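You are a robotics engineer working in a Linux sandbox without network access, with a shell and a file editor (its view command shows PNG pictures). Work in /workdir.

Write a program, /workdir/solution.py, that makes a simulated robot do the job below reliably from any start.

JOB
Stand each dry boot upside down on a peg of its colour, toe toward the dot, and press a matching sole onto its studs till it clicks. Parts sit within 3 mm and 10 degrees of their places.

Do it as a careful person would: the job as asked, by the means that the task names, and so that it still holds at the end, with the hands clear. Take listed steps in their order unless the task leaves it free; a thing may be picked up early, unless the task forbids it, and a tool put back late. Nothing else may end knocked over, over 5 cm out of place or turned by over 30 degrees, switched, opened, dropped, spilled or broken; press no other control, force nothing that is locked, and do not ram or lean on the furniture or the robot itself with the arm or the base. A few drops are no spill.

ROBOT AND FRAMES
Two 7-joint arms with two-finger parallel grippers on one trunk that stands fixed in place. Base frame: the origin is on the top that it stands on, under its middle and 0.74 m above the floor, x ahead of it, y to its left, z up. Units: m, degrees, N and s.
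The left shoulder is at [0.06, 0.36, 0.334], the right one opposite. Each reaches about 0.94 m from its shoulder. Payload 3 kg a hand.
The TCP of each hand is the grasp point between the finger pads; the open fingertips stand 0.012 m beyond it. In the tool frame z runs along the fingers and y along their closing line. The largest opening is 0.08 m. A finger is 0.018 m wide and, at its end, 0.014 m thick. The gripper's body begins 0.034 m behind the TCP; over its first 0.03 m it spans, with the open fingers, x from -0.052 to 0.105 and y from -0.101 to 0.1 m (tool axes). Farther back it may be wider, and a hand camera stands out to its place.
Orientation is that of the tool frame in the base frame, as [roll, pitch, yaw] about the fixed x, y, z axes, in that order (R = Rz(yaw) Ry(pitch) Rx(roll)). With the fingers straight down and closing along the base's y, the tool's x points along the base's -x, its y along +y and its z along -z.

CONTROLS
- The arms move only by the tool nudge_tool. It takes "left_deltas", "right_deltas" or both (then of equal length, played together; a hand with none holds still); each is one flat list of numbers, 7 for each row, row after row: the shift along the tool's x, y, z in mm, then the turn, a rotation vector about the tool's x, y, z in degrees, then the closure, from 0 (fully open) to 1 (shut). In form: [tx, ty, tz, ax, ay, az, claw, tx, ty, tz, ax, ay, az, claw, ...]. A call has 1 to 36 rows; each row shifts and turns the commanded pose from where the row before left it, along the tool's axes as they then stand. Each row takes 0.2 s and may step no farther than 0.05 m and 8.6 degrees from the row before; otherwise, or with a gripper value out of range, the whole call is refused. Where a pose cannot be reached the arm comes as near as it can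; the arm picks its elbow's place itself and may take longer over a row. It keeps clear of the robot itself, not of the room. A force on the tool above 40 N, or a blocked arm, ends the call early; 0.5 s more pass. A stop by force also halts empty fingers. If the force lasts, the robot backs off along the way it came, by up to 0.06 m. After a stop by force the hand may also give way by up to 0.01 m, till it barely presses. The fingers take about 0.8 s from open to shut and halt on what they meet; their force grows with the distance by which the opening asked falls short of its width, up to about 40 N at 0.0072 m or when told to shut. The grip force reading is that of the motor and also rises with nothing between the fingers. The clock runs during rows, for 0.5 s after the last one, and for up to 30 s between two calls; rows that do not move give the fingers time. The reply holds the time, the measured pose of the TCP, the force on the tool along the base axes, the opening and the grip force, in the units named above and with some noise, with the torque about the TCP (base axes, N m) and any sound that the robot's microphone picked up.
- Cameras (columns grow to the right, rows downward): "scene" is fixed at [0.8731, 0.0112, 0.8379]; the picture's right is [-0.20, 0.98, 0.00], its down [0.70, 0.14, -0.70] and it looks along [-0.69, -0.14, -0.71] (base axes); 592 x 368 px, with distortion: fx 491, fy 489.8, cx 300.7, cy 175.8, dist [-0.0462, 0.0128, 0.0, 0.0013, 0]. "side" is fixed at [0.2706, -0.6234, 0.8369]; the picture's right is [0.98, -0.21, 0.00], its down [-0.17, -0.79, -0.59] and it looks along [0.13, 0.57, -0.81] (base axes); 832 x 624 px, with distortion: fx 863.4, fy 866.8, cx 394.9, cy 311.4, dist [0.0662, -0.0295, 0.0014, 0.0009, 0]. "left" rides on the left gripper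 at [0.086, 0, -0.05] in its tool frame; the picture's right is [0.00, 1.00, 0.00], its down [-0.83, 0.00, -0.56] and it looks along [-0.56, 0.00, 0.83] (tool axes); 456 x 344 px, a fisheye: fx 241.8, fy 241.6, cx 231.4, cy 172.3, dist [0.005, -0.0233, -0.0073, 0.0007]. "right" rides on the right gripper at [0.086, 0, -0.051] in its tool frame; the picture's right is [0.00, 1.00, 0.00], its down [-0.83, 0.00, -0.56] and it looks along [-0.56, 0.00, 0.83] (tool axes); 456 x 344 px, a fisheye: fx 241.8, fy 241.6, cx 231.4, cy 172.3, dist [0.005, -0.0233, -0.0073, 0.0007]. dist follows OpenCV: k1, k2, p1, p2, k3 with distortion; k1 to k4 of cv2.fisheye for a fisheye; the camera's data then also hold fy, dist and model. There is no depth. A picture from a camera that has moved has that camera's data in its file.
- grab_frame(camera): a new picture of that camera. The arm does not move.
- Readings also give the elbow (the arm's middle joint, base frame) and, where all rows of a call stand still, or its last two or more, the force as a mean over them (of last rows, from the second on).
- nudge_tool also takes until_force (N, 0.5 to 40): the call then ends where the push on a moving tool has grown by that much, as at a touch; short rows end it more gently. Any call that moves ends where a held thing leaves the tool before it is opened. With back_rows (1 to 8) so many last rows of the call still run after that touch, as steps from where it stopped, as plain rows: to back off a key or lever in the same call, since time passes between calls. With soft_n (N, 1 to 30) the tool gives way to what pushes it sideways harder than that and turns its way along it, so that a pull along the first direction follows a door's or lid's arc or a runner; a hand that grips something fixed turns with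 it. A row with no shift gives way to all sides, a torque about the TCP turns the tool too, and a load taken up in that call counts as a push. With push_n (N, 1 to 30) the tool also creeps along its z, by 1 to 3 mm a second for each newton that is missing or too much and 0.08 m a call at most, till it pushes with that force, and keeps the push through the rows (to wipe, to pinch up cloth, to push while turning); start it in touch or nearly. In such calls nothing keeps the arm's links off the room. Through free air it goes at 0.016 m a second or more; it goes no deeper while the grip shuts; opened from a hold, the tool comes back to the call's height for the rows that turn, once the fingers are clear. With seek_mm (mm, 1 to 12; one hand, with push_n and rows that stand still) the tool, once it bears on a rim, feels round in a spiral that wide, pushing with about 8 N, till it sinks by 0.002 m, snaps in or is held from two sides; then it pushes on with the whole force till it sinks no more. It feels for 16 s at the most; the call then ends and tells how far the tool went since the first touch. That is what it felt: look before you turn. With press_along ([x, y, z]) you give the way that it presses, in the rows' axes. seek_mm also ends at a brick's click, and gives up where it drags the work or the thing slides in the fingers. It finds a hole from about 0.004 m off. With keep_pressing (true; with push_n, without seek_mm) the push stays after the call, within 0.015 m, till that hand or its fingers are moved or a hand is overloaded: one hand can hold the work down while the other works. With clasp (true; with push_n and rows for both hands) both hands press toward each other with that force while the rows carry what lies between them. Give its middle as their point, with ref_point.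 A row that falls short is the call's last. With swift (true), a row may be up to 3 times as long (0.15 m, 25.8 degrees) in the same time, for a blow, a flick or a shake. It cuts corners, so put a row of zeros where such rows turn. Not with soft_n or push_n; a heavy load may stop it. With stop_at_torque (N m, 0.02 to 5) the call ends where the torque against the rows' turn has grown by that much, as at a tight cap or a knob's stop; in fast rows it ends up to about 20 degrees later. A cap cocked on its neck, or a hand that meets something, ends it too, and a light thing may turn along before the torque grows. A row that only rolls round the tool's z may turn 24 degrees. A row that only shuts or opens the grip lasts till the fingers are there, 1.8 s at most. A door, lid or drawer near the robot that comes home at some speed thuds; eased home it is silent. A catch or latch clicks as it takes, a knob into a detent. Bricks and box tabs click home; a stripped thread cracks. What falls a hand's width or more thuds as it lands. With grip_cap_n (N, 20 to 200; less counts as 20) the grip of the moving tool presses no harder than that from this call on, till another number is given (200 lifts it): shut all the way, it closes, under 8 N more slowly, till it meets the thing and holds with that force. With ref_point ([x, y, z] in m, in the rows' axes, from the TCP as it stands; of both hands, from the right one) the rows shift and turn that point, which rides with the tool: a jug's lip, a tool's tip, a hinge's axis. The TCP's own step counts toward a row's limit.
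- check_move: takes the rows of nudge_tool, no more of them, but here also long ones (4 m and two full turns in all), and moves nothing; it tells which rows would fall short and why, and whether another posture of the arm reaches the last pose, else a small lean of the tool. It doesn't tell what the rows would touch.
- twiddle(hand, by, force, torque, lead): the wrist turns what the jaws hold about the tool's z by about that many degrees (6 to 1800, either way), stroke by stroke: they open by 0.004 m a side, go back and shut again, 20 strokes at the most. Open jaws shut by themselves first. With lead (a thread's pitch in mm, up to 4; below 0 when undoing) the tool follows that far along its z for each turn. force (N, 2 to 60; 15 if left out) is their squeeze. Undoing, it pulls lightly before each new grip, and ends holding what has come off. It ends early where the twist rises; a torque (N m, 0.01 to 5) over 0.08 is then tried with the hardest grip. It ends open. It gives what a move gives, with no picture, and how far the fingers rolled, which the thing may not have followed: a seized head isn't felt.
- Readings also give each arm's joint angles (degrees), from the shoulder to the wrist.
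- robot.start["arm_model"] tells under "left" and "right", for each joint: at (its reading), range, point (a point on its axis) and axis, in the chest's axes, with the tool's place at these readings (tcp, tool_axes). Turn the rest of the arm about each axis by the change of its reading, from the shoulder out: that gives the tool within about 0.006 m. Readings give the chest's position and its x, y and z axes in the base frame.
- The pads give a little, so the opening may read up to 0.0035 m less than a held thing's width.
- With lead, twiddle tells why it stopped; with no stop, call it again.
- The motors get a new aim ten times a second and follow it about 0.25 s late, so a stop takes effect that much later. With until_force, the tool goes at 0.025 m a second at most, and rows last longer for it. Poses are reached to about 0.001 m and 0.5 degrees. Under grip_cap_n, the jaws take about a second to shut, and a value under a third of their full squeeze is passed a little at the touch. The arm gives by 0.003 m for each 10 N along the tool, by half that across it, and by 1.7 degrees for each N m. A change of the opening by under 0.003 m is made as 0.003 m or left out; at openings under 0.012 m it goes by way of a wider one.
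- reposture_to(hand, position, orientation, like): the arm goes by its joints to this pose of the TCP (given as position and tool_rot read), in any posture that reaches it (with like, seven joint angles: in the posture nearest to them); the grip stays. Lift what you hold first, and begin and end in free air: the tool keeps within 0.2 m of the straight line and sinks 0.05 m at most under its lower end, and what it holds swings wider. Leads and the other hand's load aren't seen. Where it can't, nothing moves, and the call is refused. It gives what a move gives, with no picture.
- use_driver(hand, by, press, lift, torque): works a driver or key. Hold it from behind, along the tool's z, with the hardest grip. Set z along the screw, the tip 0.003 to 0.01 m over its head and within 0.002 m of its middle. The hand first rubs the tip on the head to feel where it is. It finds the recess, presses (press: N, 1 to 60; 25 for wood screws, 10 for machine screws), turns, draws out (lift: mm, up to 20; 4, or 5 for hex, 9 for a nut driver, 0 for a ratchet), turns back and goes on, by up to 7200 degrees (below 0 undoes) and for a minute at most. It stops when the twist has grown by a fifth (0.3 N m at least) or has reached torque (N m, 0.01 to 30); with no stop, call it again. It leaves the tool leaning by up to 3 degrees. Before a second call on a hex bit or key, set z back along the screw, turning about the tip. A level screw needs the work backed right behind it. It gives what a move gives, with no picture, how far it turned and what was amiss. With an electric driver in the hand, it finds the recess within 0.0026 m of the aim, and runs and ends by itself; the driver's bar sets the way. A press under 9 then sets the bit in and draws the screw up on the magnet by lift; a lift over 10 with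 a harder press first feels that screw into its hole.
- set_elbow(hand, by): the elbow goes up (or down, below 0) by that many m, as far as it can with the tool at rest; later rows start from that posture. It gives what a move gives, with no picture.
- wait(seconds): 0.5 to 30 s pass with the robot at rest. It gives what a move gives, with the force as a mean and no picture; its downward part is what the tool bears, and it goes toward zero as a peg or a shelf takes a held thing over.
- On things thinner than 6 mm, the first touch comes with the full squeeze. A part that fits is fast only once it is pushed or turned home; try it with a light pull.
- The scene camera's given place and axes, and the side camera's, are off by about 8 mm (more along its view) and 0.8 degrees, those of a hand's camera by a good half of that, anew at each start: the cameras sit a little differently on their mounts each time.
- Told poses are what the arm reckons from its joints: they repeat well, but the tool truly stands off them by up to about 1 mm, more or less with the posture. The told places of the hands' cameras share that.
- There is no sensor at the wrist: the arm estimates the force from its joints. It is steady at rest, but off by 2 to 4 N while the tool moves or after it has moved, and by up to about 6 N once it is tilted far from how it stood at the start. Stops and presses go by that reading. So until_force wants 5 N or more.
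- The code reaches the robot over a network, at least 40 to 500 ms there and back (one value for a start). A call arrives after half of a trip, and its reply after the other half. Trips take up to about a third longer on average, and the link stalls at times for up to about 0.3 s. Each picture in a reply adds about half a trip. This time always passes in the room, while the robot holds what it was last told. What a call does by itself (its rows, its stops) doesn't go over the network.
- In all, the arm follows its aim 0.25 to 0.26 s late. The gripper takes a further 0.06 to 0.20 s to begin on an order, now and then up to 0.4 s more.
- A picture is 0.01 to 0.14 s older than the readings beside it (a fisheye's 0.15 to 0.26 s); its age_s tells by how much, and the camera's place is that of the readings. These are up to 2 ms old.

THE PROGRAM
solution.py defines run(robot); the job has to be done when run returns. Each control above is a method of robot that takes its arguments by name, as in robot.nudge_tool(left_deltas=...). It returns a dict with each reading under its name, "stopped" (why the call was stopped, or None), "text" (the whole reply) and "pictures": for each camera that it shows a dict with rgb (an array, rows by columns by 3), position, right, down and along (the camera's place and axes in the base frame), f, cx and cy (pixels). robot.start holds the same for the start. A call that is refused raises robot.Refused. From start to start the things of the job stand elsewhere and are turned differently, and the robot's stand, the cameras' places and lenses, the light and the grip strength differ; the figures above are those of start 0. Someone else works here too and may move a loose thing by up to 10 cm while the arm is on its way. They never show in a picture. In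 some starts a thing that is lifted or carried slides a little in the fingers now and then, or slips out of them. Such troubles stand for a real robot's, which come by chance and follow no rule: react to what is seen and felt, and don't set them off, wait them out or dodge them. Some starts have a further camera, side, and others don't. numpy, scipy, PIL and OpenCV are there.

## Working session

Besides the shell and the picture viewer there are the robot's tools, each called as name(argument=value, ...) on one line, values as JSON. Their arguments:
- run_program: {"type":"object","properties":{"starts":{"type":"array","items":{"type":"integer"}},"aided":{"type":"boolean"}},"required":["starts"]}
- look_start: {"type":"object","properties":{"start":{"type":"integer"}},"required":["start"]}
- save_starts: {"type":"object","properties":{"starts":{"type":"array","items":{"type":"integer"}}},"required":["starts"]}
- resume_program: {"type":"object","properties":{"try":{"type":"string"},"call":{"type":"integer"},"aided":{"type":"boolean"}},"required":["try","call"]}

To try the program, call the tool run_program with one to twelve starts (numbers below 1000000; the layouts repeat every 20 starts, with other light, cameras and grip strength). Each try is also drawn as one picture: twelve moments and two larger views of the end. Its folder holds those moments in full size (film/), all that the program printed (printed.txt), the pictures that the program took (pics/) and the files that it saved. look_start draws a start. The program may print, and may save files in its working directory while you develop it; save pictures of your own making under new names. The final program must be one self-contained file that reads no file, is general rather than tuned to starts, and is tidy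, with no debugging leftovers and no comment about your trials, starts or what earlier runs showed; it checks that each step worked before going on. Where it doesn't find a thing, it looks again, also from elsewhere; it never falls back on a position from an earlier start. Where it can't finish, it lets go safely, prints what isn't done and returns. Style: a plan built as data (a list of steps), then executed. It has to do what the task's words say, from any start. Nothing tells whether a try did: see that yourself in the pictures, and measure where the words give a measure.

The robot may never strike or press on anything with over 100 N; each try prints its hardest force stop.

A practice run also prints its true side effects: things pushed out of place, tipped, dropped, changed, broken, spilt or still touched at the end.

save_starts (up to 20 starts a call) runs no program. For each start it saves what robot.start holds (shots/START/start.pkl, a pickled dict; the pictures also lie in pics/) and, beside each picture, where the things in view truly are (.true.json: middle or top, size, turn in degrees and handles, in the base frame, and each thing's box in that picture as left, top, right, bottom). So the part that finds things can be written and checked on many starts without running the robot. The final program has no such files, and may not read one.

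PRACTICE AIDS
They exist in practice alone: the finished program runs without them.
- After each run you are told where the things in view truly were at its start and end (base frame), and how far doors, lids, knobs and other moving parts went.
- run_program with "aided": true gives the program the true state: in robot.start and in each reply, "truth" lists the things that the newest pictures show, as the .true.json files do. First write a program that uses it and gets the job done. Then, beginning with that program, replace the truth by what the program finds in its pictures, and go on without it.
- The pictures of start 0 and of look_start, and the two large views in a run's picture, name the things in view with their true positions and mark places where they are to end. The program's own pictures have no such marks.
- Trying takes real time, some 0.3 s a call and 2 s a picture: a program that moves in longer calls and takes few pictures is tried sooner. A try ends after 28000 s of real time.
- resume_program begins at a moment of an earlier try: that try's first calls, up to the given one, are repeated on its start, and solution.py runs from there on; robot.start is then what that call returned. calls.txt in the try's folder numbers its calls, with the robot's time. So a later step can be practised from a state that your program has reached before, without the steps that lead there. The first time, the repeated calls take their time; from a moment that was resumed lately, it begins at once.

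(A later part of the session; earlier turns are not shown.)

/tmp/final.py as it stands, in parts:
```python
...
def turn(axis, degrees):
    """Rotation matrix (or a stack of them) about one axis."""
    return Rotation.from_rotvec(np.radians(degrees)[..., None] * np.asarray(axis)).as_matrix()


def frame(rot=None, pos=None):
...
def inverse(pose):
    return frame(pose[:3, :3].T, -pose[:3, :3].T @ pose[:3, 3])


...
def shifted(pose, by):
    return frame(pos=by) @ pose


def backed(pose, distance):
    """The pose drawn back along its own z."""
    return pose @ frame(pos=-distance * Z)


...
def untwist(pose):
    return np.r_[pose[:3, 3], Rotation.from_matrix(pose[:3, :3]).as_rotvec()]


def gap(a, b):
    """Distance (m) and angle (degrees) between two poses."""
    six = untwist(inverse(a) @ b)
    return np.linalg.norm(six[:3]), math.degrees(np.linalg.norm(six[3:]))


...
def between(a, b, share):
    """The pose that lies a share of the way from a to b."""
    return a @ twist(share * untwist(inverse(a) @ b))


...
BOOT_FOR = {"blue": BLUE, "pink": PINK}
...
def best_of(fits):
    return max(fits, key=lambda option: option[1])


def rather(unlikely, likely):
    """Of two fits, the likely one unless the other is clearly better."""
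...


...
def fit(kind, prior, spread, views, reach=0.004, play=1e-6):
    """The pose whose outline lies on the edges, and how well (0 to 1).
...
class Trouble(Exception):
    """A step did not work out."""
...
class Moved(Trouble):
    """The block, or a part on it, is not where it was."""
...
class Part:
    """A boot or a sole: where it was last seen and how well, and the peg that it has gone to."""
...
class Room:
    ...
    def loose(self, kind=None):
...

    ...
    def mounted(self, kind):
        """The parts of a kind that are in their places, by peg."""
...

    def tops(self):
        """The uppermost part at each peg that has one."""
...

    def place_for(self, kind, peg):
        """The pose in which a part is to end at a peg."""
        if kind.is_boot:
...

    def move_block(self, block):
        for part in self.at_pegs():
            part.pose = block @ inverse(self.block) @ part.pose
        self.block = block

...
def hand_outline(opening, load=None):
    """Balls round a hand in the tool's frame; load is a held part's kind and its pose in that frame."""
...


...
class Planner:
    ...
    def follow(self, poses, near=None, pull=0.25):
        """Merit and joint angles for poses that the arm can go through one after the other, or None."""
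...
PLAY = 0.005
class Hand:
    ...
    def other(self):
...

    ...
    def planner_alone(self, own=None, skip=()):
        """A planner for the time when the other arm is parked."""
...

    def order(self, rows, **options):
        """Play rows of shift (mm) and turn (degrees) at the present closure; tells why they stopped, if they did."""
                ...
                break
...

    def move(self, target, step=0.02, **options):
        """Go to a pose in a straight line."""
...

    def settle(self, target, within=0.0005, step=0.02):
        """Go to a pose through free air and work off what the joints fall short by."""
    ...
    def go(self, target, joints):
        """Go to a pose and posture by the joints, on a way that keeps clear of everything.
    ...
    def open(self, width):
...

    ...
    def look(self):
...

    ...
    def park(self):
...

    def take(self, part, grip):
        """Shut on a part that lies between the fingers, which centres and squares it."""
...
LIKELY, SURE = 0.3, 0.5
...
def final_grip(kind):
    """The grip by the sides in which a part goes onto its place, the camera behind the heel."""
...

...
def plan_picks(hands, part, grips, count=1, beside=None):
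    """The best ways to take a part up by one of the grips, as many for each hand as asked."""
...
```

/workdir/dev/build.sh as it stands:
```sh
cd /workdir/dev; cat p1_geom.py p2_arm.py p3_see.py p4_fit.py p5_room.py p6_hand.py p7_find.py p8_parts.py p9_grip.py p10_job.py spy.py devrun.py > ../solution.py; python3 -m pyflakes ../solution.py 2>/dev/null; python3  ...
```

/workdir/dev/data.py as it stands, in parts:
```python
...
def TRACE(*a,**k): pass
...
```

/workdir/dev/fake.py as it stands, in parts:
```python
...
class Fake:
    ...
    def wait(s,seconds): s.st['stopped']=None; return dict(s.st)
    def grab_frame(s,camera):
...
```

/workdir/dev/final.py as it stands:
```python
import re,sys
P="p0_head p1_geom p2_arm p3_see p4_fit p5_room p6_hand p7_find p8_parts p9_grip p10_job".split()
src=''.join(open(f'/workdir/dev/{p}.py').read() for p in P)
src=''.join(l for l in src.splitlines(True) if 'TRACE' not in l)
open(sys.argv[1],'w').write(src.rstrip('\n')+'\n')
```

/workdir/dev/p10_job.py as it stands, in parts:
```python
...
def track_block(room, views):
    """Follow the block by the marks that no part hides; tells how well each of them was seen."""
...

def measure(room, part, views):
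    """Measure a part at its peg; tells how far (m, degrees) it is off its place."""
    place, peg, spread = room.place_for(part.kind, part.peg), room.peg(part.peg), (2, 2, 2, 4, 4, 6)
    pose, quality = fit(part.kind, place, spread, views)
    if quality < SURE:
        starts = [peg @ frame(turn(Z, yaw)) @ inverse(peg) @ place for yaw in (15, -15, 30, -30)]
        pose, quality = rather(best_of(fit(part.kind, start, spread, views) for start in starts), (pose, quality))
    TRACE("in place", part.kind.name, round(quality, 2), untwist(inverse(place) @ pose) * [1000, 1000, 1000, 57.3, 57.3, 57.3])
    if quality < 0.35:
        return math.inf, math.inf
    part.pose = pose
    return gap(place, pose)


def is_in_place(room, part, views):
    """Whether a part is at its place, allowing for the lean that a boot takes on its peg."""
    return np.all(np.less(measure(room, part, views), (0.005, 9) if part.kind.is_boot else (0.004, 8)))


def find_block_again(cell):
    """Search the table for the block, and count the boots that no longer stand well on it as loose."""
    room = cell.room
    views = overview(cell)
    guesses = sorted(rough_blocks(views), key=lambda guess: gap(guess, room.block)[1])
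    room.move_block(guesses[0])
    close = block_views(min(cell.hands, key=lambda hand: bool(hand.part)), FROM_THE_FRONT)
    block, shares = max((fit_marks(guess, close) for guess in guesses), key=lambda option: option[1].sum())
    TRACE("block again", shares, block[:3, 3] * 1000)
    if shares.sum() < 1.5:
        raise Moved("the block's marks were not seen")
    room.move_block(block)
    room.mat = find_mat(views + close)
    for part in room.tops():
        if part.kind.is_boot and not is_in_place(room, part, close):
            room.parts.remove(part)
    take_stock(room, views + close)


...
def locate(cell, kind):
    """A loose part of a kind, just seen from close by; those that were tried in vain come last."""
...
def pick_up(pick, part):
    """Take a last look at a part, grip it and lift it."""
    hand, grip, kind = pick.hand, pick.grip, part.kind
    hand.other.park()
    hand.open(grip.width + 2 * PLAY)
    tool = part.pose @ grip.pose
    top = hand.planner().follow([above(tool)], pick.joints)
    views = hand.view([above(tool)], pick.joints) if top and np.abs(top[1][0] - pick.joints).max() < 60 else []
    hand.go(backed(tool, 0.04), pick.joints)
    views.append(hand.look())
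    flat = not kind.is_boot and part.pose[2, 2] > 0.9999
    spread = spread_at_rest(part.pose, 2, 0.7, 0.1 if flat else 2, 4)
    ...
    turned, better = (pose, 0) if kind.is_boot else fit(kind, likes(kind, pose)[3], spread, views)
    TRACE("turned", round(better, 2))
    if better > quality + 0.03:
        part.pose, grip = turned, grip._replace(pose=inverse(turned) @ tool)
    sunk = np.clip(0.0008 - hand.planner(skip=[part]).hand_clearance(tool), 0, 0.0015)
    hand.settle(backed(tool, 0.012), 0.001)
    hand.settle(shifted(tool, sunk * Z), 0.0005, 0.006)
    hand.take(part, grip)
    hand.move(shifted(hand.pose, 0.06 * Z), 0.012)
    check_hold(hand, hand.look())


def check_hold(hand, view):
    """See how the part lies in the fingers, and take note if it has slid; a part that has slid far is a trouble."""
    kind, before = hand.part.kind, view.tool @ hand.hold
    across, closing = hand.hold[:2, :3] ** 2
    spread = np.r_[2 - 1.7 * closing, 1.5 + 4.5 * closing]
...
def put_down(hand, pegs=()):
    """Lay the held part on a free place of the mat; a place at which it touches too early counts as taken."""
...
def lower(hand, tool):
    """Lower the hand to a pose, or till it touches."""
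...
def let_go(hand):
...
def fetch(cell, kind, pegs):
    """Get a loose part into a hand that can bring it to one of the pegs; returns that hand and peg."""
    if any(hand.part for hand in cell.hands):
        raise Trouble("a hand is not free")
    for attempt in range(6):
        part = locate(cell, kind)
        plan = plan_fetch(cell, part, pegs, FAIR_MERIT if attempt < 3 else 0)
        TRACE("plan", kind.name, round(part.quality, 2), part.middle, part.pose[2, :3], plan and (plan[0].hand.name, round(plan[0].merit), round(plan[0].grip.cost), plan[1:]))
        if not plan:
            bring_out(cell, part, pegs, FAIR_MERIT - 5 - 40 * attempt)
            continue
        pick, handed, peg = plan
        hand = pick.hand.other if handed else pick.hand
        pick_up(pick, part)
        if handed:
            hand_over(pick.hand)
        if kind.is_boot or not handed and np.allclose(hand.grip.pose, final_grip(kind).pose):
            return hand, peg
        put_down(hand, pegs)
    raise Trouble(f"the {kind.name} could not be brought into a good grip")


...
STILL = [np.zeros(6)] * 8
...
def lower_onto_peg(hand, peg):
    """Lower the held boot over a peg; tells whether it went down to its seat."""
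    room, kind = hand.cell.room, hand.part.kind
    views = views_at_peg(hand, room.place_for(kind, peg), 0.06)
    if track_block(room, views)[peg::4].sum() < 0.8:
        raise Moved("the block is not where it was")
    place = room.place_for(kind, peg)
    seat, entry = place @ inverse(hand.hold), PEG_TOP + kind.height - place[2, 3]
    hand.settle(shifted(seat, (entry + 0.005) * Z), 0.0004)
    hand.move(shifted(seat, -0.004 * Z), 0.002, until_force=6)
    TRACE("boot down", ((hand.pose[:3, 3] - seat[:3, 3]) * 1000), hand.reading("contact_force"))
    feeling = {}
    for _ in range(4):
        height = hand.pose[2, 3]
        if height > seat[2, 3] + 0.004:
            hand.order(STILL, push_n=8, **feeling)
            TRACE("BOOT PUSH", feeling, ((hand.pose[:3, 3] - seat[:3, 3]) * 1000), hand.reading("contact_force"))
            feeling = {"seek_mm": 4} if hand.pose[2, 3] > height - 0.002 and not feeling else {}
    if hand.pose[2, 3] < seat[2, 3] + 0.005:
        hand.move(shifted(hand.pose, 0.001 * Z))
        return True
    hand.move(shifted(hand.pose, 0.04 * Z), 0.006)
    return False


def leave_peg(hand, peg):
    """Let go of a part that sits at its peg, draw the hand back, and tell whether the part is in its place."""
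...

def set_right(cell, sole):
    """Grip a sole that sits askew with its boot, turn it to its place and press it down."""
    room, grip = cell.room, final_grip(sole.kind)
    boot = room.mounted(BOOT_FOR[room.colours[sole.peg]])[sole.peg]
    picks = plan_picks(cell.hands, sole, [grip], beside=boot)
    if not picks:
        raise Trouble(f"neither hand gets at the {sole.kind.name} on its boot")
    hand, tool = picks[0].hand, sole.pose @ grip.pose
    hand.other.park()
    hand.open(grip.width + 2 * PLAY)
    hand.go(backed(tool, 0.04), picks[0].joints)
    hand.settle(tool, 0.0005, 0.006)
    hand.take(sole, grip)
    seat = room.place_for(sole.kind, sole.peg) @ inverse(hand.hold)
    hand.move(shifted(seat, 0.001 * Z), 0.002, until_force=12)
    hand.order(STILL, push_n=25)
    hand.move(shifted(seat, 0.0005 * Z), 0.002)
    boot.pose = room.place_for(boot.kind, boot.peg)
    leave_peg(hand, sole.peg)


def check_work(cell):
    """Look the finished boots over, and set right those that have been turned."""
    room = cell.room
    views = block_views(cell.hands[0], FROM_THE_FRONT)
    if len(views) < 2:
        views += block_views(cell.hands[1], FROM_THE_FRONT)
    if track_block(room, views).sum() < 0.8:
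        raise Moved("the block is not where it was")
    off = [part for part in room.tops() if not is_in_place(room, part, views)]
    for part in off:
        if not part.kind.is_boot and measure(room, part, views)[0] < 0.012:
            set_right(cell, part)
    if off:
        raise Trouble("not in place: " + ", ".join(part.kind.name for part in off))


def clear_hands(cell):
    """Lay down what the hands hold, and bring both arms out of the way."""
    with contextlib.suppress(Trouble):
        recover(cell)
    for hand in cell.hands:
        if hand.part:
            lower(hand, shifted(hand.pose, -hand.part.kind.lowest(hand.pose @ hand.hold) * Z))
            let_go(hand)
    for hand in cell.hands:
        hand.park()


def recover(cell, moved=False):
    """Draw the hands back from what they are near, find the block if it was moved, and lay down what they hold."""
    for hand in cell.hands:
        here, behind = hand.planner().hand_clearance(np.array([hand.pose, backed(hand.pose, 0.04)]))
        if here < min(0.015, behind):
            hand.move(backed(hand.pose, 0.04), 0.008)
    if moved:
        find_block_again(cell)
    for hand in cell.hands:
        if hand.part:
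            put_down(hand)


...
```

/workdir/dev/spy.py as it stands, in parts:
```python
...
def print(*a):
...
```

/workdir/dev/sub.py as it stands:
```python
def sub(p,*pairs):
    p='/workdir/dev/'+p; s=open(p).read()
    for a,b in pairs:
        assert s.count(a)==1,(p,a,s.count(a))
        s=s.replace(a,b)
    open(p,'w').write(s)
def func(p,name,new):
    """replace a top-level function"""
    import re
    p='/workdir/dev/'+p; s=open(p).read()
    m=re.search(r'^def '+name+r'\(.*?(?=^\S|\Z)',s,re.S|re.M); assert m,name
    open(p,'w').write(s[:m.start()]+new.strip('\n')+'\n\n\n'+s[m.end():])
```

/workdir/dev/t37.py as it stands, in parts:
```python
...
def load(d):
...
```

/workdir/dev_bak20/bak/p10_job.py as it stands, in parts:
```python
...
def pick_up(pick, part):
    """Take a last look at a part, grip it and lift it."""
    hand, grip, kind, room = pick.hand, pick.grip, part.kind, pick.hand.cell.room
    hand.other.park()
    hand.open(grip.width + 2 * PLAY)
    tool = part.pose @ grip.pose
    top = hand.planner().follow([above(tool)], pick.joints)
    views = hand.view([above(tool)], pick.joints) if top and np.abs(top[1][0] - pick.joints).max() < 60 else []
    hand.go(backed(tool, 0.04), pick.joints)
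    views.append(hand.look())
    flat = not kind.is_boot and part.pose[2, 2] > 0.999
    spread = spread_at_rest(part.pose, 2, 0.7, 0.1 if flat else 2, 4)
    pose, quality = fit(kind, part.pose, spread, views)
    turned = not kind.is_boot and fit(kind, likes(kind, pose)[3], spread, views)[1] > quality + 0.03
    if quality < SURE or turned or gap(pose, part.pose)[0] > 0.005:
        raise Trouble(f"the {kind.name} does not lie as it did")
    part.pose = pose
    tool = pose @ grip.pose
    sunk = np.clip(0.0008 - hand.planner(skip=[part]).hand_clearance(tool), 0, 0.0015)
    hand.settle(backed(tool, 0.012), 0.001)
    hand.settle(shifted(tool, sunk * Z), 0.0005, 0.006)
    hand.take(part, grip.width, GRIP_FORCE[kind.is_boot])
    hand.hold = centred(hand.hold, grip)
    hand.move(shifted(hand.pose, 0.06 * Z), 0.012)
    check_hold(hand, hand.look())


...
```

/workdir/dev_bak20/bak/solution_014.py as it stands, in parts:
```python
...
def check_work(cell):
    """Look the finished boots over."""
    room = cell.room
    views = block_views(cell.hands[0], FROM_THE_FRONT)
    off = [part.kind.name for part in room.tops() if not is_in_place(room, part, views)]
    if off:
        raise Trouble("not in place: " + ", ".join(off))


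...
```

```bash
cd /workdir; awk '$1>=519 && $1<680' runs/028_start4089/calls.txt | awk '{printf "%s:%.0f:%s ", $1,$2,substr($4,1,2)}'; echo; cat > dev/t53.py <<'E'
import sys,glob,json,numpy as np,cv2,os
run,a,b=sys.argv[1],int(sys.argv[2]),int(sys.argv[3])
fs=sorted([(int(os.path.basename(f).split('_')[0]),f) for f in glob.glob(f'/workdir/runs/{run}/pics/*.png')])
ims=[]
for n,f in fs:
    if a<=n<=b:
        im=cv2.resize(cv2.imread(f),(304,229),interpolation=cv2.INTER_AREA); j=json.load(open(f[:-3]+'json'))
        cv2.putText(im,f"{n} {f.split('_')[-1][0]} {np.round(j['position'],2).tolist()}",(2,222),0,0.45,(0,255,255),1,cv2.LINE_AA); ims.append(im)
while len(ims)%6: ims.append(0*ims[0])
cv2.imwrite('/tmp/a.png',np.vstack([np.hstack(ims[i:i+6]) for i in range(0,len(ims),6)])); print(len(ims))
E
ls runs/028_start4089/pics | grep png | sort -n | sed -n '90,130p' | tr '\n' ' '; python3 dev/t53.py 028_start4089 495 610
```

```text
519:841:re 520:842:re 521:844:nu 522:845:nu 523:848:re 524:851:re 525:852:re 526:852:re 527:855:re 528:856:re 529:857:re 530:860:re 531:863:nu 532:865:nu 533:869:re 534:871:nu 535:872:nu 536:876:re 537:877:re 538:880:nu 539:882:nu 540:883:nu 541:884:nu 542:887:re 543:890:re 544:892:re 545:894:re 546:896:re 547:897:wa 548:897:gr 549:900:re 550:901:wa 551:901:gr 552:907:nu 553:909:re 554:911:re 555:912:wa 556:913:gr 557:915:nu 558:916:nu 559:917:nu 560:919:nu 561:920:wa 562:920:gr 563:924:re 564:925:re 565:928:nu 566:930:nu 567:931:nu 568:933:nu 569:935:re 570:936:wa 571:936:gr 572:939:re 573:940:wa 574:940:gr 575:945:nu 576:950:re 577:951:wa 578:951:gr 579:952:re 580:953:wa 581:953:gr 582:956:nu 583:957:nu 584:958:nu 585:960:nu 586:961:wa 587:961:gr 588:962:re 589:966:re 590:967:wa 591:968:gr 592:969:re 593:970:wa 594:970:gr 595:974:re 596:975:wa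 597:975:gr 598:978:re 599:980:wa 600:980:gr 601:982:re 602:983:wa 603:983:gr 604:987:re 605:988:wa 606:988:gr 607:990:nu 608:993:re 609:995:re 610:996:wa 611:997:gr 612:1000:re 613:1001:wa 614:1001:gr 615:1003:re 616:1004:wa 617:1005:gr 618:1008:re 619:1010:wa 620:1010:gr 621:1015:re 622:1016:wa 623:1017:gr 624:1019:re 625:1020:wa 626:1020:gr 627:1022:re 628:1023:wa 629:1023:gr 630:1038:re 631:1042:re 632:1044:re 633:1047:nu 634:1049:nu 635:1050:nu 636:1052:nu 637:1055:re 638:1056:re 639:1059:re 640:1060:wa 641:1060:gr 642:1063:re 643:1064:wa 644:1064:gr 645:1073:nu 646:1075:re 647:1076:wa 648:1076:gr 649:1077:re 650:1078:wa 651:1079:gr 652:1081:nu 653:1082:nu 654:1083:nu 655:1085:nu 656:1086:wa 657:1087:gr 658:1091:re 659:1094:nu 660:1096:nu 661:1097:nu 662:1099:nu 663:1102:re 664:1103:wa 665:1103:gr 666:1105:re 667:1106:wa 668:1107:gr 669:1112:nu 670:1114:re 671:1116:wa 672:1116:gr 673:1118:nu 674:1119:nu 675:1120:nu 676:1121:nu 677:1122:nu 678:1124:nu 679:1125:nu 
430_left.png 437_left.png 440_left.png 443_left.png 456_left.png 459_left.png 462_left.png 465_left.png 476_left.png 479_left.png 483_left.png 486_left.png 494_left.png 497_left.png 500_left.png 503_left.png 506_left.png 509_left.png 512_left.png 517_right.png 521_right.png 524_right.png 527_right.png 530_right.png 533_right.png 536_right.png 547_left.png 550_left.png 555_right.png 558_right.png 569_right.png 600_left.png 603_left.png 608_left.png 614_left.png 624_left.png 627_left.png 631_left.png 634_left.png 640_left.png 644_left.png 24
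```

View /tmp/a.png

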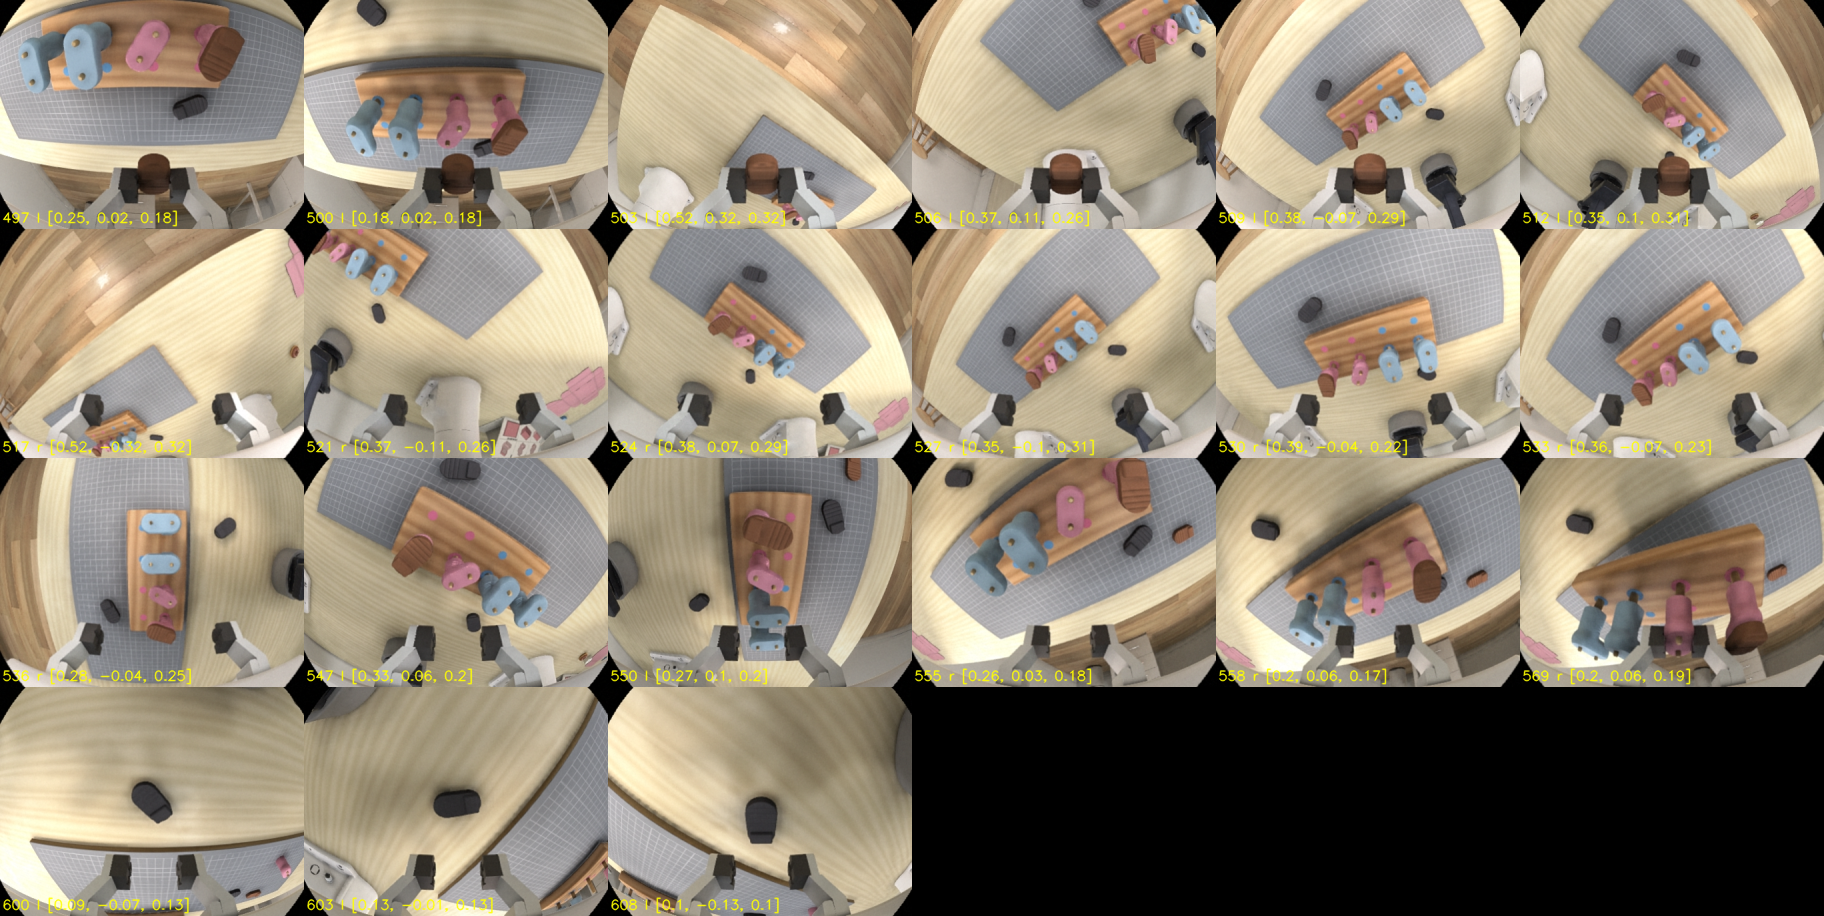

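```bash
cd /workdir; python3 dev/t53.py 028_start4089 374 494; ls runs/028_start4089/pics | grep png | sort -n | awk -F_ '$1>=374 && $1<=494' | tr '\n' ' '; grep -c grab runs/028_start4089/calls.txt;  grep grab runs/028_start4089/calls.txt | sed -n '78,104p' | awk '{printf "%s:%s ",$1,$2}'
```

```text
24
387_right.png 390_right.png 394_right.png 398_right.png 403_right.png 411_right.png 421_right.png 424_right.png 430_left.png 437_left.png 440_left.png 443_left.png 456_left.png 459_left.png 462_left.png 465_left.png 476_left.png 479_left.png 483_left.png 486_left.png 494_left.png 594
345:522.5 348:525.7 352:531.9 355:536.0 360:547.0 368:556.8 377:573.6 380:577.4 386:593.9 392:601.6 395:609.1 398:611.5 410:627.5 413:631.5 416:640.2 419:644.5 429:691.4 432:695.5 436:700.1 439:702.7 446:711.7 449:715.2 452:717.8 455:724.6 458:728.4 461:731.9 464:737.1 
```

View /tmp/a.png

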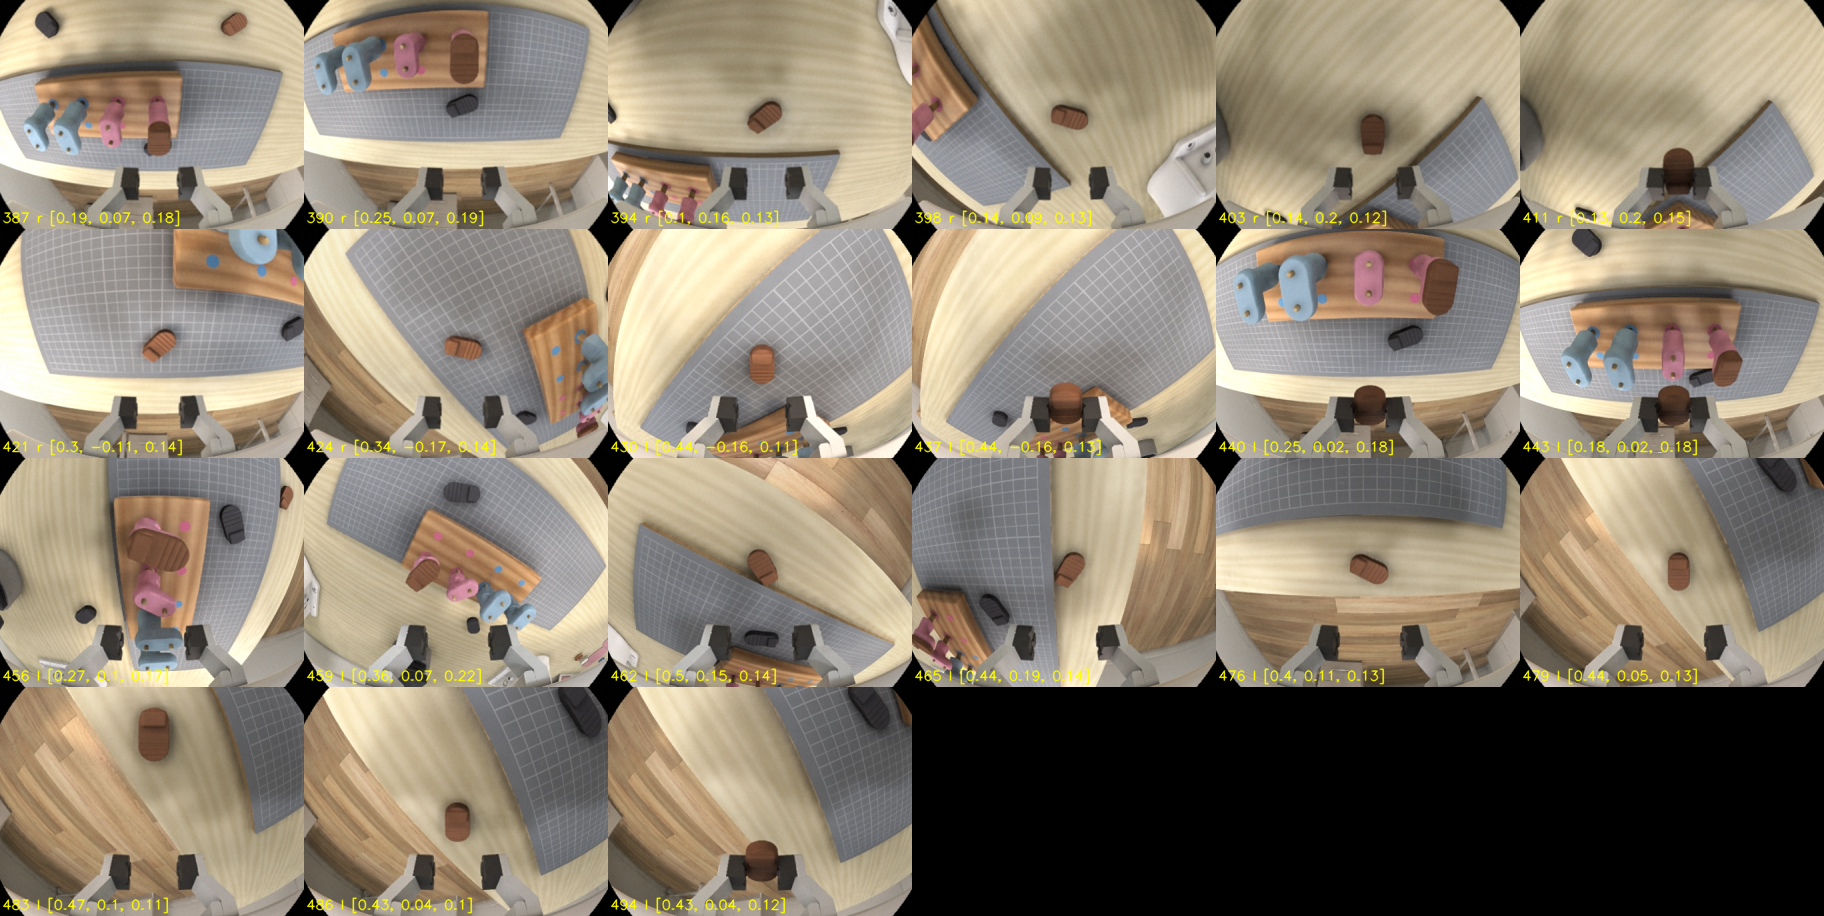

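```bash
cd /workdir; cp solution.py dev/final_028.py; rm -rf dev_bak28; cp -r dev dev_bak28; cd dev; python3 - <<'E'
from sub import *
sub('p5_room.py',
('''    def move_block(self, block):''','''    def peg_under(self, part):
        """The peg at whose place a part hangs, however it is turned; or None."""
        return next((peg for peg in range(4) if gap(self.place_for(part.kind, peg), part.pose)[0] < 0.015), None)

    def sits_well(self, part):
        """Whether a part at a peg was last seen in its place, allowing for the lean that a boot takes there."""
        allowed = (0.005, 9) if part.kind.is_boot else (0.004, 8)
        return np.all(np.less(gap(self.place_for(part.kind, part.peg), part.pose), allowed))

    def move_block(self, block):'''))
func('p10_job.py','measure','''
def measure(room, part, views):
    """Measure a part at its peg; tells whether it was seen there."""
    place, peg, spread = room.place_for(part.kind, part.peg), room.peg(part.peg), (2, 2, 2, 4, 4, 6)
    pose, quality = fit(part.kind, place, spread, views)
    if quality < SURE:
        starts = [peg @ frame(turn(Z, yaw)) @ inverse(peg) @ place for yaw in range(-60, 61, 15) if yaw]
        pose, quality = rather(best_of(fit(part.kind, start, spread, views) for start in starts), (pose, quality))
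    TRACE("in place", part.kind.name, round(quality, 2), untwist(inverse(place) @ pose) * [1000, 1000, 1000, 57.3, 57.3, 57.3])
    seen = quality > 0.35 and room.peg_under(Part(part.kind, pose)) == part.peg
    if seen:
        part.pose = pose
    return seen
''')
func('p10_job.py','is_in_place','''
def is_in_place(room, part, views):
    return measure(room, part, views) and room.sits_well(part)
''')
func('p10_job.py','set_right','''
def set_right(cell, part):
    """If a hand gets at a part that sits askew at its peg, turn it to its place there and press it down."""
    room, grip = cell.room, final_grip(part.kind)
    boot, place = room.mounted(BOOT_FOR[room.colours[part.peg]])[part.peg], room.place_for(part.kind, part.peg)
    path = [between(part.pose, shifted(place, 0.001 * Z), share) for share in np.linspace(0, 1, 4)]
    for _, hand, _, joints in plan_picks(cell.hands, part, [grip], beside=boot):
        if hand.planner_alone(hand_outline(grip.width), [part, boot]).follow(path @ grip.pose, joints, pull=3):
            break
    else:
        return
    TRACE("SET RIGHT", part.kind.name, part.peg, hand.name)
    hand.other.park()
    hand.open(grip.width + 2 * PLAY)
    hand.go(backed(part.pose @ grip.pose, 0.04), joints)
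    hand.settle(part.pose @ grip.pose, 0.0005, 0.006)
    hand.take(part, grip)
    for pose in path[1:]:
        hand.move(pose @ inverse(hand.hold), 0.002, until_force=12)
    hand.order(STILL, push_n=10 if part is boot else 25)
    hand.move(shifted(place, 0.0005 * Z) @ inverse(hand.hold), 0.002, until_force=8)
    boot.pose = room.place_for(boot.kind, boot.peg)
    leave_peg(hand, part.peg)
''')
sub('p10_job.py',
('''    """Search the table for the block, and count the boots that no longer stand well on it as loose."""''',
 '''    """Search the table for the block, and measure the parts on it; a boot that has left its peg is loose again."""'''),
('''        if part.kind.is_boot and not is_in_place(room, part, close):
''','''        if not measure(room, part, close) and part.kind.is_boot:
'''),
('''    """Look the finished boots over, and set right those that have been turned."""''','''    """Look the finished boots over."""'''),
('''    for part in off:
        if not part.kind.is_boot and measure(room, part, views)[0] < 0.012:
            set_right(cell, part)
''',''),
('''    """Draw the hands back from what they are near, find the block if it was moved, and lay down what they hold."""''',
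 '''    """Draw the hands back, find the block if it was moved, lay down what is held and set right what is askew."""'''),
('''        if hand.part:
            put_down(hand)
''','''        if hand.part:
            put_down(hand)
    for part in cell.room.tops():
        if not cell.room.sits_well(part):
            set_right(cell, part)
'''),
('''        part = locate(cell, kind)
''','''        part = locate(cell, kind)
        if kind.is_boot and cell.room.peg_under(part) in pegs:
            part.peg = cell.room.peg_under(part)
            raise Trouble(f"a {kind.name} has dropped onto a peg of its colour")
'''),
('''    hand.move(shifted(hand.pose, 0.06 * Z), 0.012)
    check_hold(hand, hand.look())
''','''    hand.move(shifted(hand.pose, 0.06 * Z), 0.012)
    view = hand.look()
    if kind.is_boot and room.peg_under(part) is not None and track_block(room, [view]).sum() < 0.8:
        lower(hand, tool)
        let_go(hand)
        raise Moved(f"the block came up with the {kind.name}")
    check_hold(hand, view)
'''),
('''    hand, grip, kind = pick.hand, pick.grip, part.kind
''','''    hand, grip, kind, room = pick.hand, pick.grip, part.kind, pick.hand.cell.room
'''),
('''    """Lower the held boot over a peg; tells whether it went down to its seat."""''','''    """Lower the held boot over a peg; tells whether the peg went into it."""'''),
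('''    if hand.pose[2, 3] < seat[2, 3] + 0.005:
''','''    if hand.pose[2, 3] < seat[2, 3] + entry - 0.006:
'''))
E
bash build.sh; python3 final.py /tmp/final.py; awk 'length>120' /tmp/final.py; cat spy.py
```

```text
import pickle, time, builtins, traceback
np.set_printoptions(precision=4, suppress=True, linewidth=200)
OUT = open('trace.txt', 'w') if __name__ != '__main__' else None
def print(*a):
    builtins.print(*a, file=OUT, flush=True)
class Spy:
    def __init__(s, robot):
        s.r = robot; s.start = robot.start; s.Refused = robot.Refused; s.log = []; s.last = robot.start; s.tag = ''; s.times = {}; s.n = 0; s.calls = []
    def __getattr__(s, name):
        def call(**kw):
            t0 = time.time()
            try: r = getattr(s.r, name)(**kw)
            except s.r.Refused as e:
                s.calls.append((name, kw, None))
                if 'hand' in kw: print('   @refused', kw['hand'], np.round(s.last[kw['hand'] + '_joint angles']).astype(int), np.round(kw['like']).astype(int), np.round(kw['position'], 3))
                else: print('   @refused', e)
                raise
            s.n += 1
            s.times.setdefault(name, []).append(time.time() - t0)
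            s.calls.append((name, kw, {k: v for k, v in r.items() if k not in ('pictures', 'text')}))
            if name == 'grab_frame':
                cam = kw['camera']; d = dict(r['pictures'][cam]); d.update(cam=cam, tag=s.tag, truth=r.get('truth'), t=s.last['t'])
                for h in HANDS:
                    d[h + '_pose'] = frame(Rotation.from_euler('xyz', s.last[h + '_tool_rot'], degrees=True).as_matrix(), s.last[h + '_position'])
                    d[h + '_opening'] = s.last[h + '_opening']; d[h + '_q'] = np.array(s.last[h + '_joint angles'])
                d['state'] = dict(block=CELL.room.block, mat=CELL.room.mat, colours=CELL.room.colours, parts=[(p.kind.colour, p.pose, p.peg, p.quality) for p in CELL.room.parts],
                                  cams=[(h.camera.mount, h.camera.white) for h in CELL.hands], held=[h.part and (h.part.kind.colour, h.hold) for h in CELL.hands])
                s.log.append(d)
            elif name != 'check_move':
                s.last = r
                if r['stopped'] and kw.get('until_force') != 6 or r.get('heard') not in (None, 'snap'): print('   @', r['t'], 'call', s.n, name, r['stopped'], r.get('heard'))
            return r
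        return call
    def save(s):
        st = {k: v for k, v in s.start.items() if k != 'text'}
        pickle.dump(dict(start=st, log=s.log, calls=s.calls), open('log.pkl', 'wb'))
        print('times', {k: (len(v), round(sum(v) / len(v), 2)) for k, v in s.times.items()}, 'cpu', round(time.process_time()))
```

run_program(starts=[4089], aided=true)

```text
start 4089: the program ran to its end; ended at 932 s after 602 calls; force stops 0; side effects: none; picture: runs/029_start4089/film.png
truly, at the start (base frame, m): dry blue boot middle [0.272, -0.204, 0.02], turned 17.0 degrees; dry blue boot middle [0.366, 0.138, 0.02], turned -120.0 degrees; dry pink boot middle [0.368, -0.136, 0.018], turned 66.0 degrees; dry pink boot middle [0.278, 0.203, 0.018], turned 106.0 degrees; large black sole middle [0.355, 0.067, 0.015], turned -157.0 degrees; large black sole middle [0.163, -0.073, 0.006], turned -50.0 degrees; small brown sole middle [0.174, 0.156, 0.006], turned -139.0 degrees; small brown sole middle [0.374, -0.027, 0.015], turned -44.0 degrees; small work board middle [0.325, 0.0, 0.005], turned 90.0 degrees
truly, at the end (base frame, m): dry blue boot middle [0.273, -0.067, 0.072], turned 89.0 degrees; dry blue boot middle [0.273, -0.023, 0.072], turned 90.0 degrees; dry pink boot middle [0.272, 0.021, 0.068], turned 89.0 degrees; dry pink boot middle [0.272, 0.066, 0.068], turned 92.0 degrees; large black sole middle [0.274, -0.023, 0.095], turned 90.0 degrees; large black sole middle [0.275, -0.067, 0.095], turned 90.0 degrees; small brown sole middle [0.273, 0.066, 0.086], turned 90.0 degrees; small brown sole middle [0.273, 0.021, 0.086], turned 90.0 degrees
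```

```bash
cd /workdir; d=runs/029_start4089; grep -E "^[a-z]|   @|SEEK|not at|bring out|plan br|SET RIGHT|SLID|touch|push |studs" $d/trace.txt | grep -v "^times" | cut -c1-170 | head -50
```

```text
  207 35 not at pink boot [0.275 0.203 0.019] []
  302 46 SLID 0.8 [ 1.1  0.  -1.5 -1.   2.  -0.3]
   @ 311.9 call 194 nudge_tool stopped in row 8 (left hand): it sank and bears again, or is held from two sides; the commanded pose is now the measured one None
  495 75 plan brown sole 0.93 [ 0.375 -0.026  0.013] [0. 0. 1.] None
  495 75 bring out ('left', 245, 11, 0.02) None
  543 80 plan brown sole 0.92 [0.174 0.155 0.004] [0. 0. 1.] None
  543 80 bring out ('right', 243, 11, 0.02) None
  583 84 plan brown sole 0.93 [ 0.379 -0.105  0.013] [0. 0. 1.] ('right', 266, 0, (False, 3))
  614 89 SLID 0.92 [ 1.6 -0.   0.3  0.3  0.3  0.2]
  614 89 studs [-3.2  0.3] [14.7 -0. ]
  625 89 touch [0.506 0.89  0.397] [-1.5, -4.0, 7.1]
  628 89 push 19 True [ 0.2  0.7 -1.1] [-1.6, -5.7, 13.9]
  649 93 plan brown sole 0.94 [0.38  0.14  0.013] [0. 0. 1.] ('left', 264, 0, (False, 2))
  680 98 studs [-3.1  0.2] [14.7  0.1]
  690 98 touch [-0.1 -0.3  1.4] [-3.6, -0.1, 7.0]
  694 98 push 25 True [ 0.651 -0.226 -0.464] [-2.2, 2.8, 18.8]
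  713 102 bring out ('left', 222, 7, 0.024) None
  754 106 bring out ('left', 235, 27, 0.044) None
  829 114 studs [-3.6  0.2] [17.8  0.2]
  839 114 touch [-0.071 -0.842  0.771] [-3.8, -1.3, 6.5]
  843 114 push 25 True [ 2.3 -1.4 -2.4] [1.1, -0.3, 16.8]
  892 123 SLID 0.84 [ 1.5 -0.   0.3 -0.2 -0.3 -0.2]
  892 123 studs [-3.9  0.2] [17.7  0.2]
  902 123 touch [ 0.  -0.4  1.4] [-1.2, -1.8, 6.2]
  906 123 push 25 True [ 1.1 -1.  -1.5] [-0.9, 2.9, 18.2]
all done
```

```bash
cd /workdir; cat > solution.py <<'E'
from PIL import Image
def run(robot):
    s = robot.start
    print({k: v for k, v in s.items() if k.startswith('left') or k in ('t', 'stopped', 'heard')})
    robot.wait(seconds=0.5)
    for cam in ('left', 'scene', 'side'):
        try: robot.grab_frame(camera=cam)
        except robot.Refused as e: print(cam, 'refused')
E
```

```text
(no output)
```

resume_program(try="028_start4089", call=405, aided=true)

```text
start 4089: the program ran to its end; ended at 622 s after 4 calls; force stops 1, the hardest at 311 N; side effects: none; picture: runs/030_start4089/film.png
truly, at the start (base frame, m): dry blue boot middle [0.272, -0.204, 0.02], turned 17.0 degrees; dry blue boot middle [0.366, 0.138, 0.02], turned -120.0 degrees; dry pink boot middle [0.368, -0.136, 0.018], turned 66.0 degrees; dry pink boot middle [0.278, 0.203, 0.018], turned 106.0 degrees; large black sole middle [0.355, 0.067, 0.015], turned -157.0 degrees; large black sole middle [0.163, -0.073, 0.006], turned -50.0 degrees; small brown sole middle [0.174, 0.156, 0.006], turned -139.0 degrees; small brown sole middle [0.374, -0.027, 0.015], turned -44.0 degrees; small work board middle [0.325, 0.0, 0.005], turned 90.0 degrees
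truly, at the end (base frame, m): dry blue boot middle [0.273, -0.065, 0.072], turned 90.0 degrees; dry blue boot middle [0.273, -0.022, 0.072], turned 90.0 degrees; dry pink boot middle [0.271, 0.019, 0.068], turned 58.0 degrees; dry pink boot middle [0.271, 0.064, 0.068], turned 71.0 degrees; large black sole middle [0.355, 0.067, 0.015], turned -157.0 degrees; large black sole middle [0.163, -0.073, 0.006], turned -50.0 degrees; small brown sole middle [0.44, 0.115, 0.006], turned 150.0 degrees; small brown sole middle [0.272, 0.064, 0.086], turned 71.0 degrees; peg block middle [0.277, 0.0, 0.04], turned 90.0 degrees; small work board middle [0.325, 0.0, 0.005], turned 90.0 degrees
{'stopped': 'stopped in row 3 (left hand): the force on the tool passed its limit at 311 N (the readings are from after the stop); the commanded pose is now the measured one', 't': 619.9, 'left_position': [0.2684, 0.0236, 0.099], 'left_tool_rot': [178.9, 0.2, 179.5], 'left_contact_force': [-3.1, -2.0, 1.0], 'left_mean force': [-9.86, 19.67, 50.29], 'left_moment': [0.49, -0.31, -0.07], 'left_opening': 0.0, 'left_grasp_force': 26.1, 'left_joint angles': [26.0, 5.2, 30.5, 156.3, -9.8, 20.3, 65.1], 'left_elbow': [0.131, 0.2791, 0.6422], "left joints allow a turn about the tool's z of": [310.0, -50.0], 'heard': 'thud'}
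```

resume_program(try="028_start4089", call=406, aided=true)

```text
start 4089: the program ran to its end; ended at 624 s after 4 calls; force stops 1, the hardest at 311 N; side effects: none; picture: runs/031_start4089/film.png
truly, at the start (base frame, m): dry blue boot middle [0.272, -0.204, 0.02], turned 17.0 degrees; dry blue boot middle [0.366, 0.138, 0.02], turned -120.0 degrees; dry pink boot middle [0.368, -0.136, 0.018], turned 66.0 degrees; dry pink boot middle [0.278, 0.203, 0.018], turned 106.0 degrees; large black sole middle [0.355, 0.067, 0.015], turned -157.0 degrees; large black sole middle [0.163, -0.073, 0.006], turned -50.0 degrees; small brown sole middle [0.174, 0.156, 0.006], turned -139.0 degrees; small brown sole middle [0.374, -0.027, 0.015], turned -44.0 degrees; small work board middle [0.325, 0.0, 0.005], turned 90.0 degrees
truly, at the end (base frame, m): dry blue boot middle [0.273, -0.065, 0.072], turned 90.0 degrees; dry blue boot middle [0.273, -0.022, 0.072], turned 90.0 degrees; dry pink boot middle [0.271, 0.019, 0.068], turned 58.0 degrees; dry pink boot middle [0.271, 0.064, 0.068], turned 71.0 degrees; large black sole middle [0.355, 0.067, 0.015], turned -157.0 degrees; large black sole middle [0.163, -0.073, 0.006], turned -50.0 degrees; small brown sole middle [0.44, 0.115, 0.006], turned 150.0 degrees; small brown sole middle [0.272, 0.064, 0.086], turned 71.0 degrees; peg block middle [0.277, 0.0, 0.04], turned 90.0 degrees; small work board middle [0.325, 0.0, 0.005], turned 90.0 degrees
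{'stopped': None, 't': 621.7, 'left_position': [0.2687, 0.0237, 0.1382], 'left_tool_rot': [179.4, -0.1, 179.4], 'left_contact_force': [-2.2, -0.2, 0.5], 'left_moment': [0.13, -0.35, -0.12], 'left_opening': 0.0, 'left_grasp_force': 26.1, 'left_joint angles': [26.1, -3.5, 32.9, 156.7, 3.8, 26.8, 54.9], 'left_elbow': [0.0851, 0.298, 0.6541], "left joints allow a turn about the tool's z of": [260.0, -60.0]}
```

resume_program(try="028_start4089", call=404, aided=true)

```text
start 4089: the program ran to its end; ended at 621 s after 4 calls; force stops 0; side effects: sole is still touched; picture: runs/032_start4089/film.png
truly, at the start (base frame, m): dry blue boot middle [0.272, -0.204, 0.02], turned 17.0 degrees; dry blue boot middle [0.366, 0.138, 0.02], turned -120.0 degrees; dry pink boot middle [0.368, -0.136, 0.018], turned 66.0 degrees; dry pink boot middle [0.278, 0.203, 0.018], turned 106.0 degrees; large black sole middle [0.355, 0.067, 0.015], turned -157.0 degrees; large black sole middle [0.163, -0.073, 0.006], turned -50.0 degrees; small brown sole middle [0.174, 0.156, 0.006], turned -139.0 degrees; small brown sole middle [0.374, -0.027, 0.015], turned -44.0 degrees; small work board middle [0.325, 0.0, 0.005], turned 90.0 degrees
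truly, at the end (base frame, m): dry blue boot middle [0.273, -0.065, 0.072], turned 90.0 degrees; dry blue boot middle [0.273, -0.022, 0.072], turned 90.0 degrees; dry pink boot middle [0.272, 0.022, 0.068], turned 89.0 degrees; dry pink boot middle [0.272, 0.066, 0.068], turned 90.0 degrees; large black sole middle [0.355, 0.067, 0.015], turned -157.0 degrees; large black sole middle [0.163, -0.073, 0.006], turned -50.0 degrees; small brown sole middle [0.271, 0.023, 0.093], turned 89.0 degrees; small brown sole middle [0.274, 0.067, 0.086], turned 90.0 degrees; peg block middle [0.277, 0.0, 0.04], turned 90.0 degrees; small work board middle [0.325, 0.0, 0.005], turned 90.0 degrees
{'stopped': None, 't': 618.8, 'left_position': [0.2687, 0.0233, 0.1011], 'left_tool_rot': [179.4, -0.1, 179.4], 'left_contact_force': [-2.3, -1.0, 0.4], 'left_moment': [0.14, -0.27, 0.02], 'left_opening': 0.0195, 'left_grasp_force': 33.4, 'left_joint angles': [25.6, 4.7, 31.0, 156.4, -7.8, 20.2, 63.3], 'left_elbow': [0.1291, 0.28, 0.6431], "left joints allow a turn about the tool's z of": [310.0, -50.0]}
```

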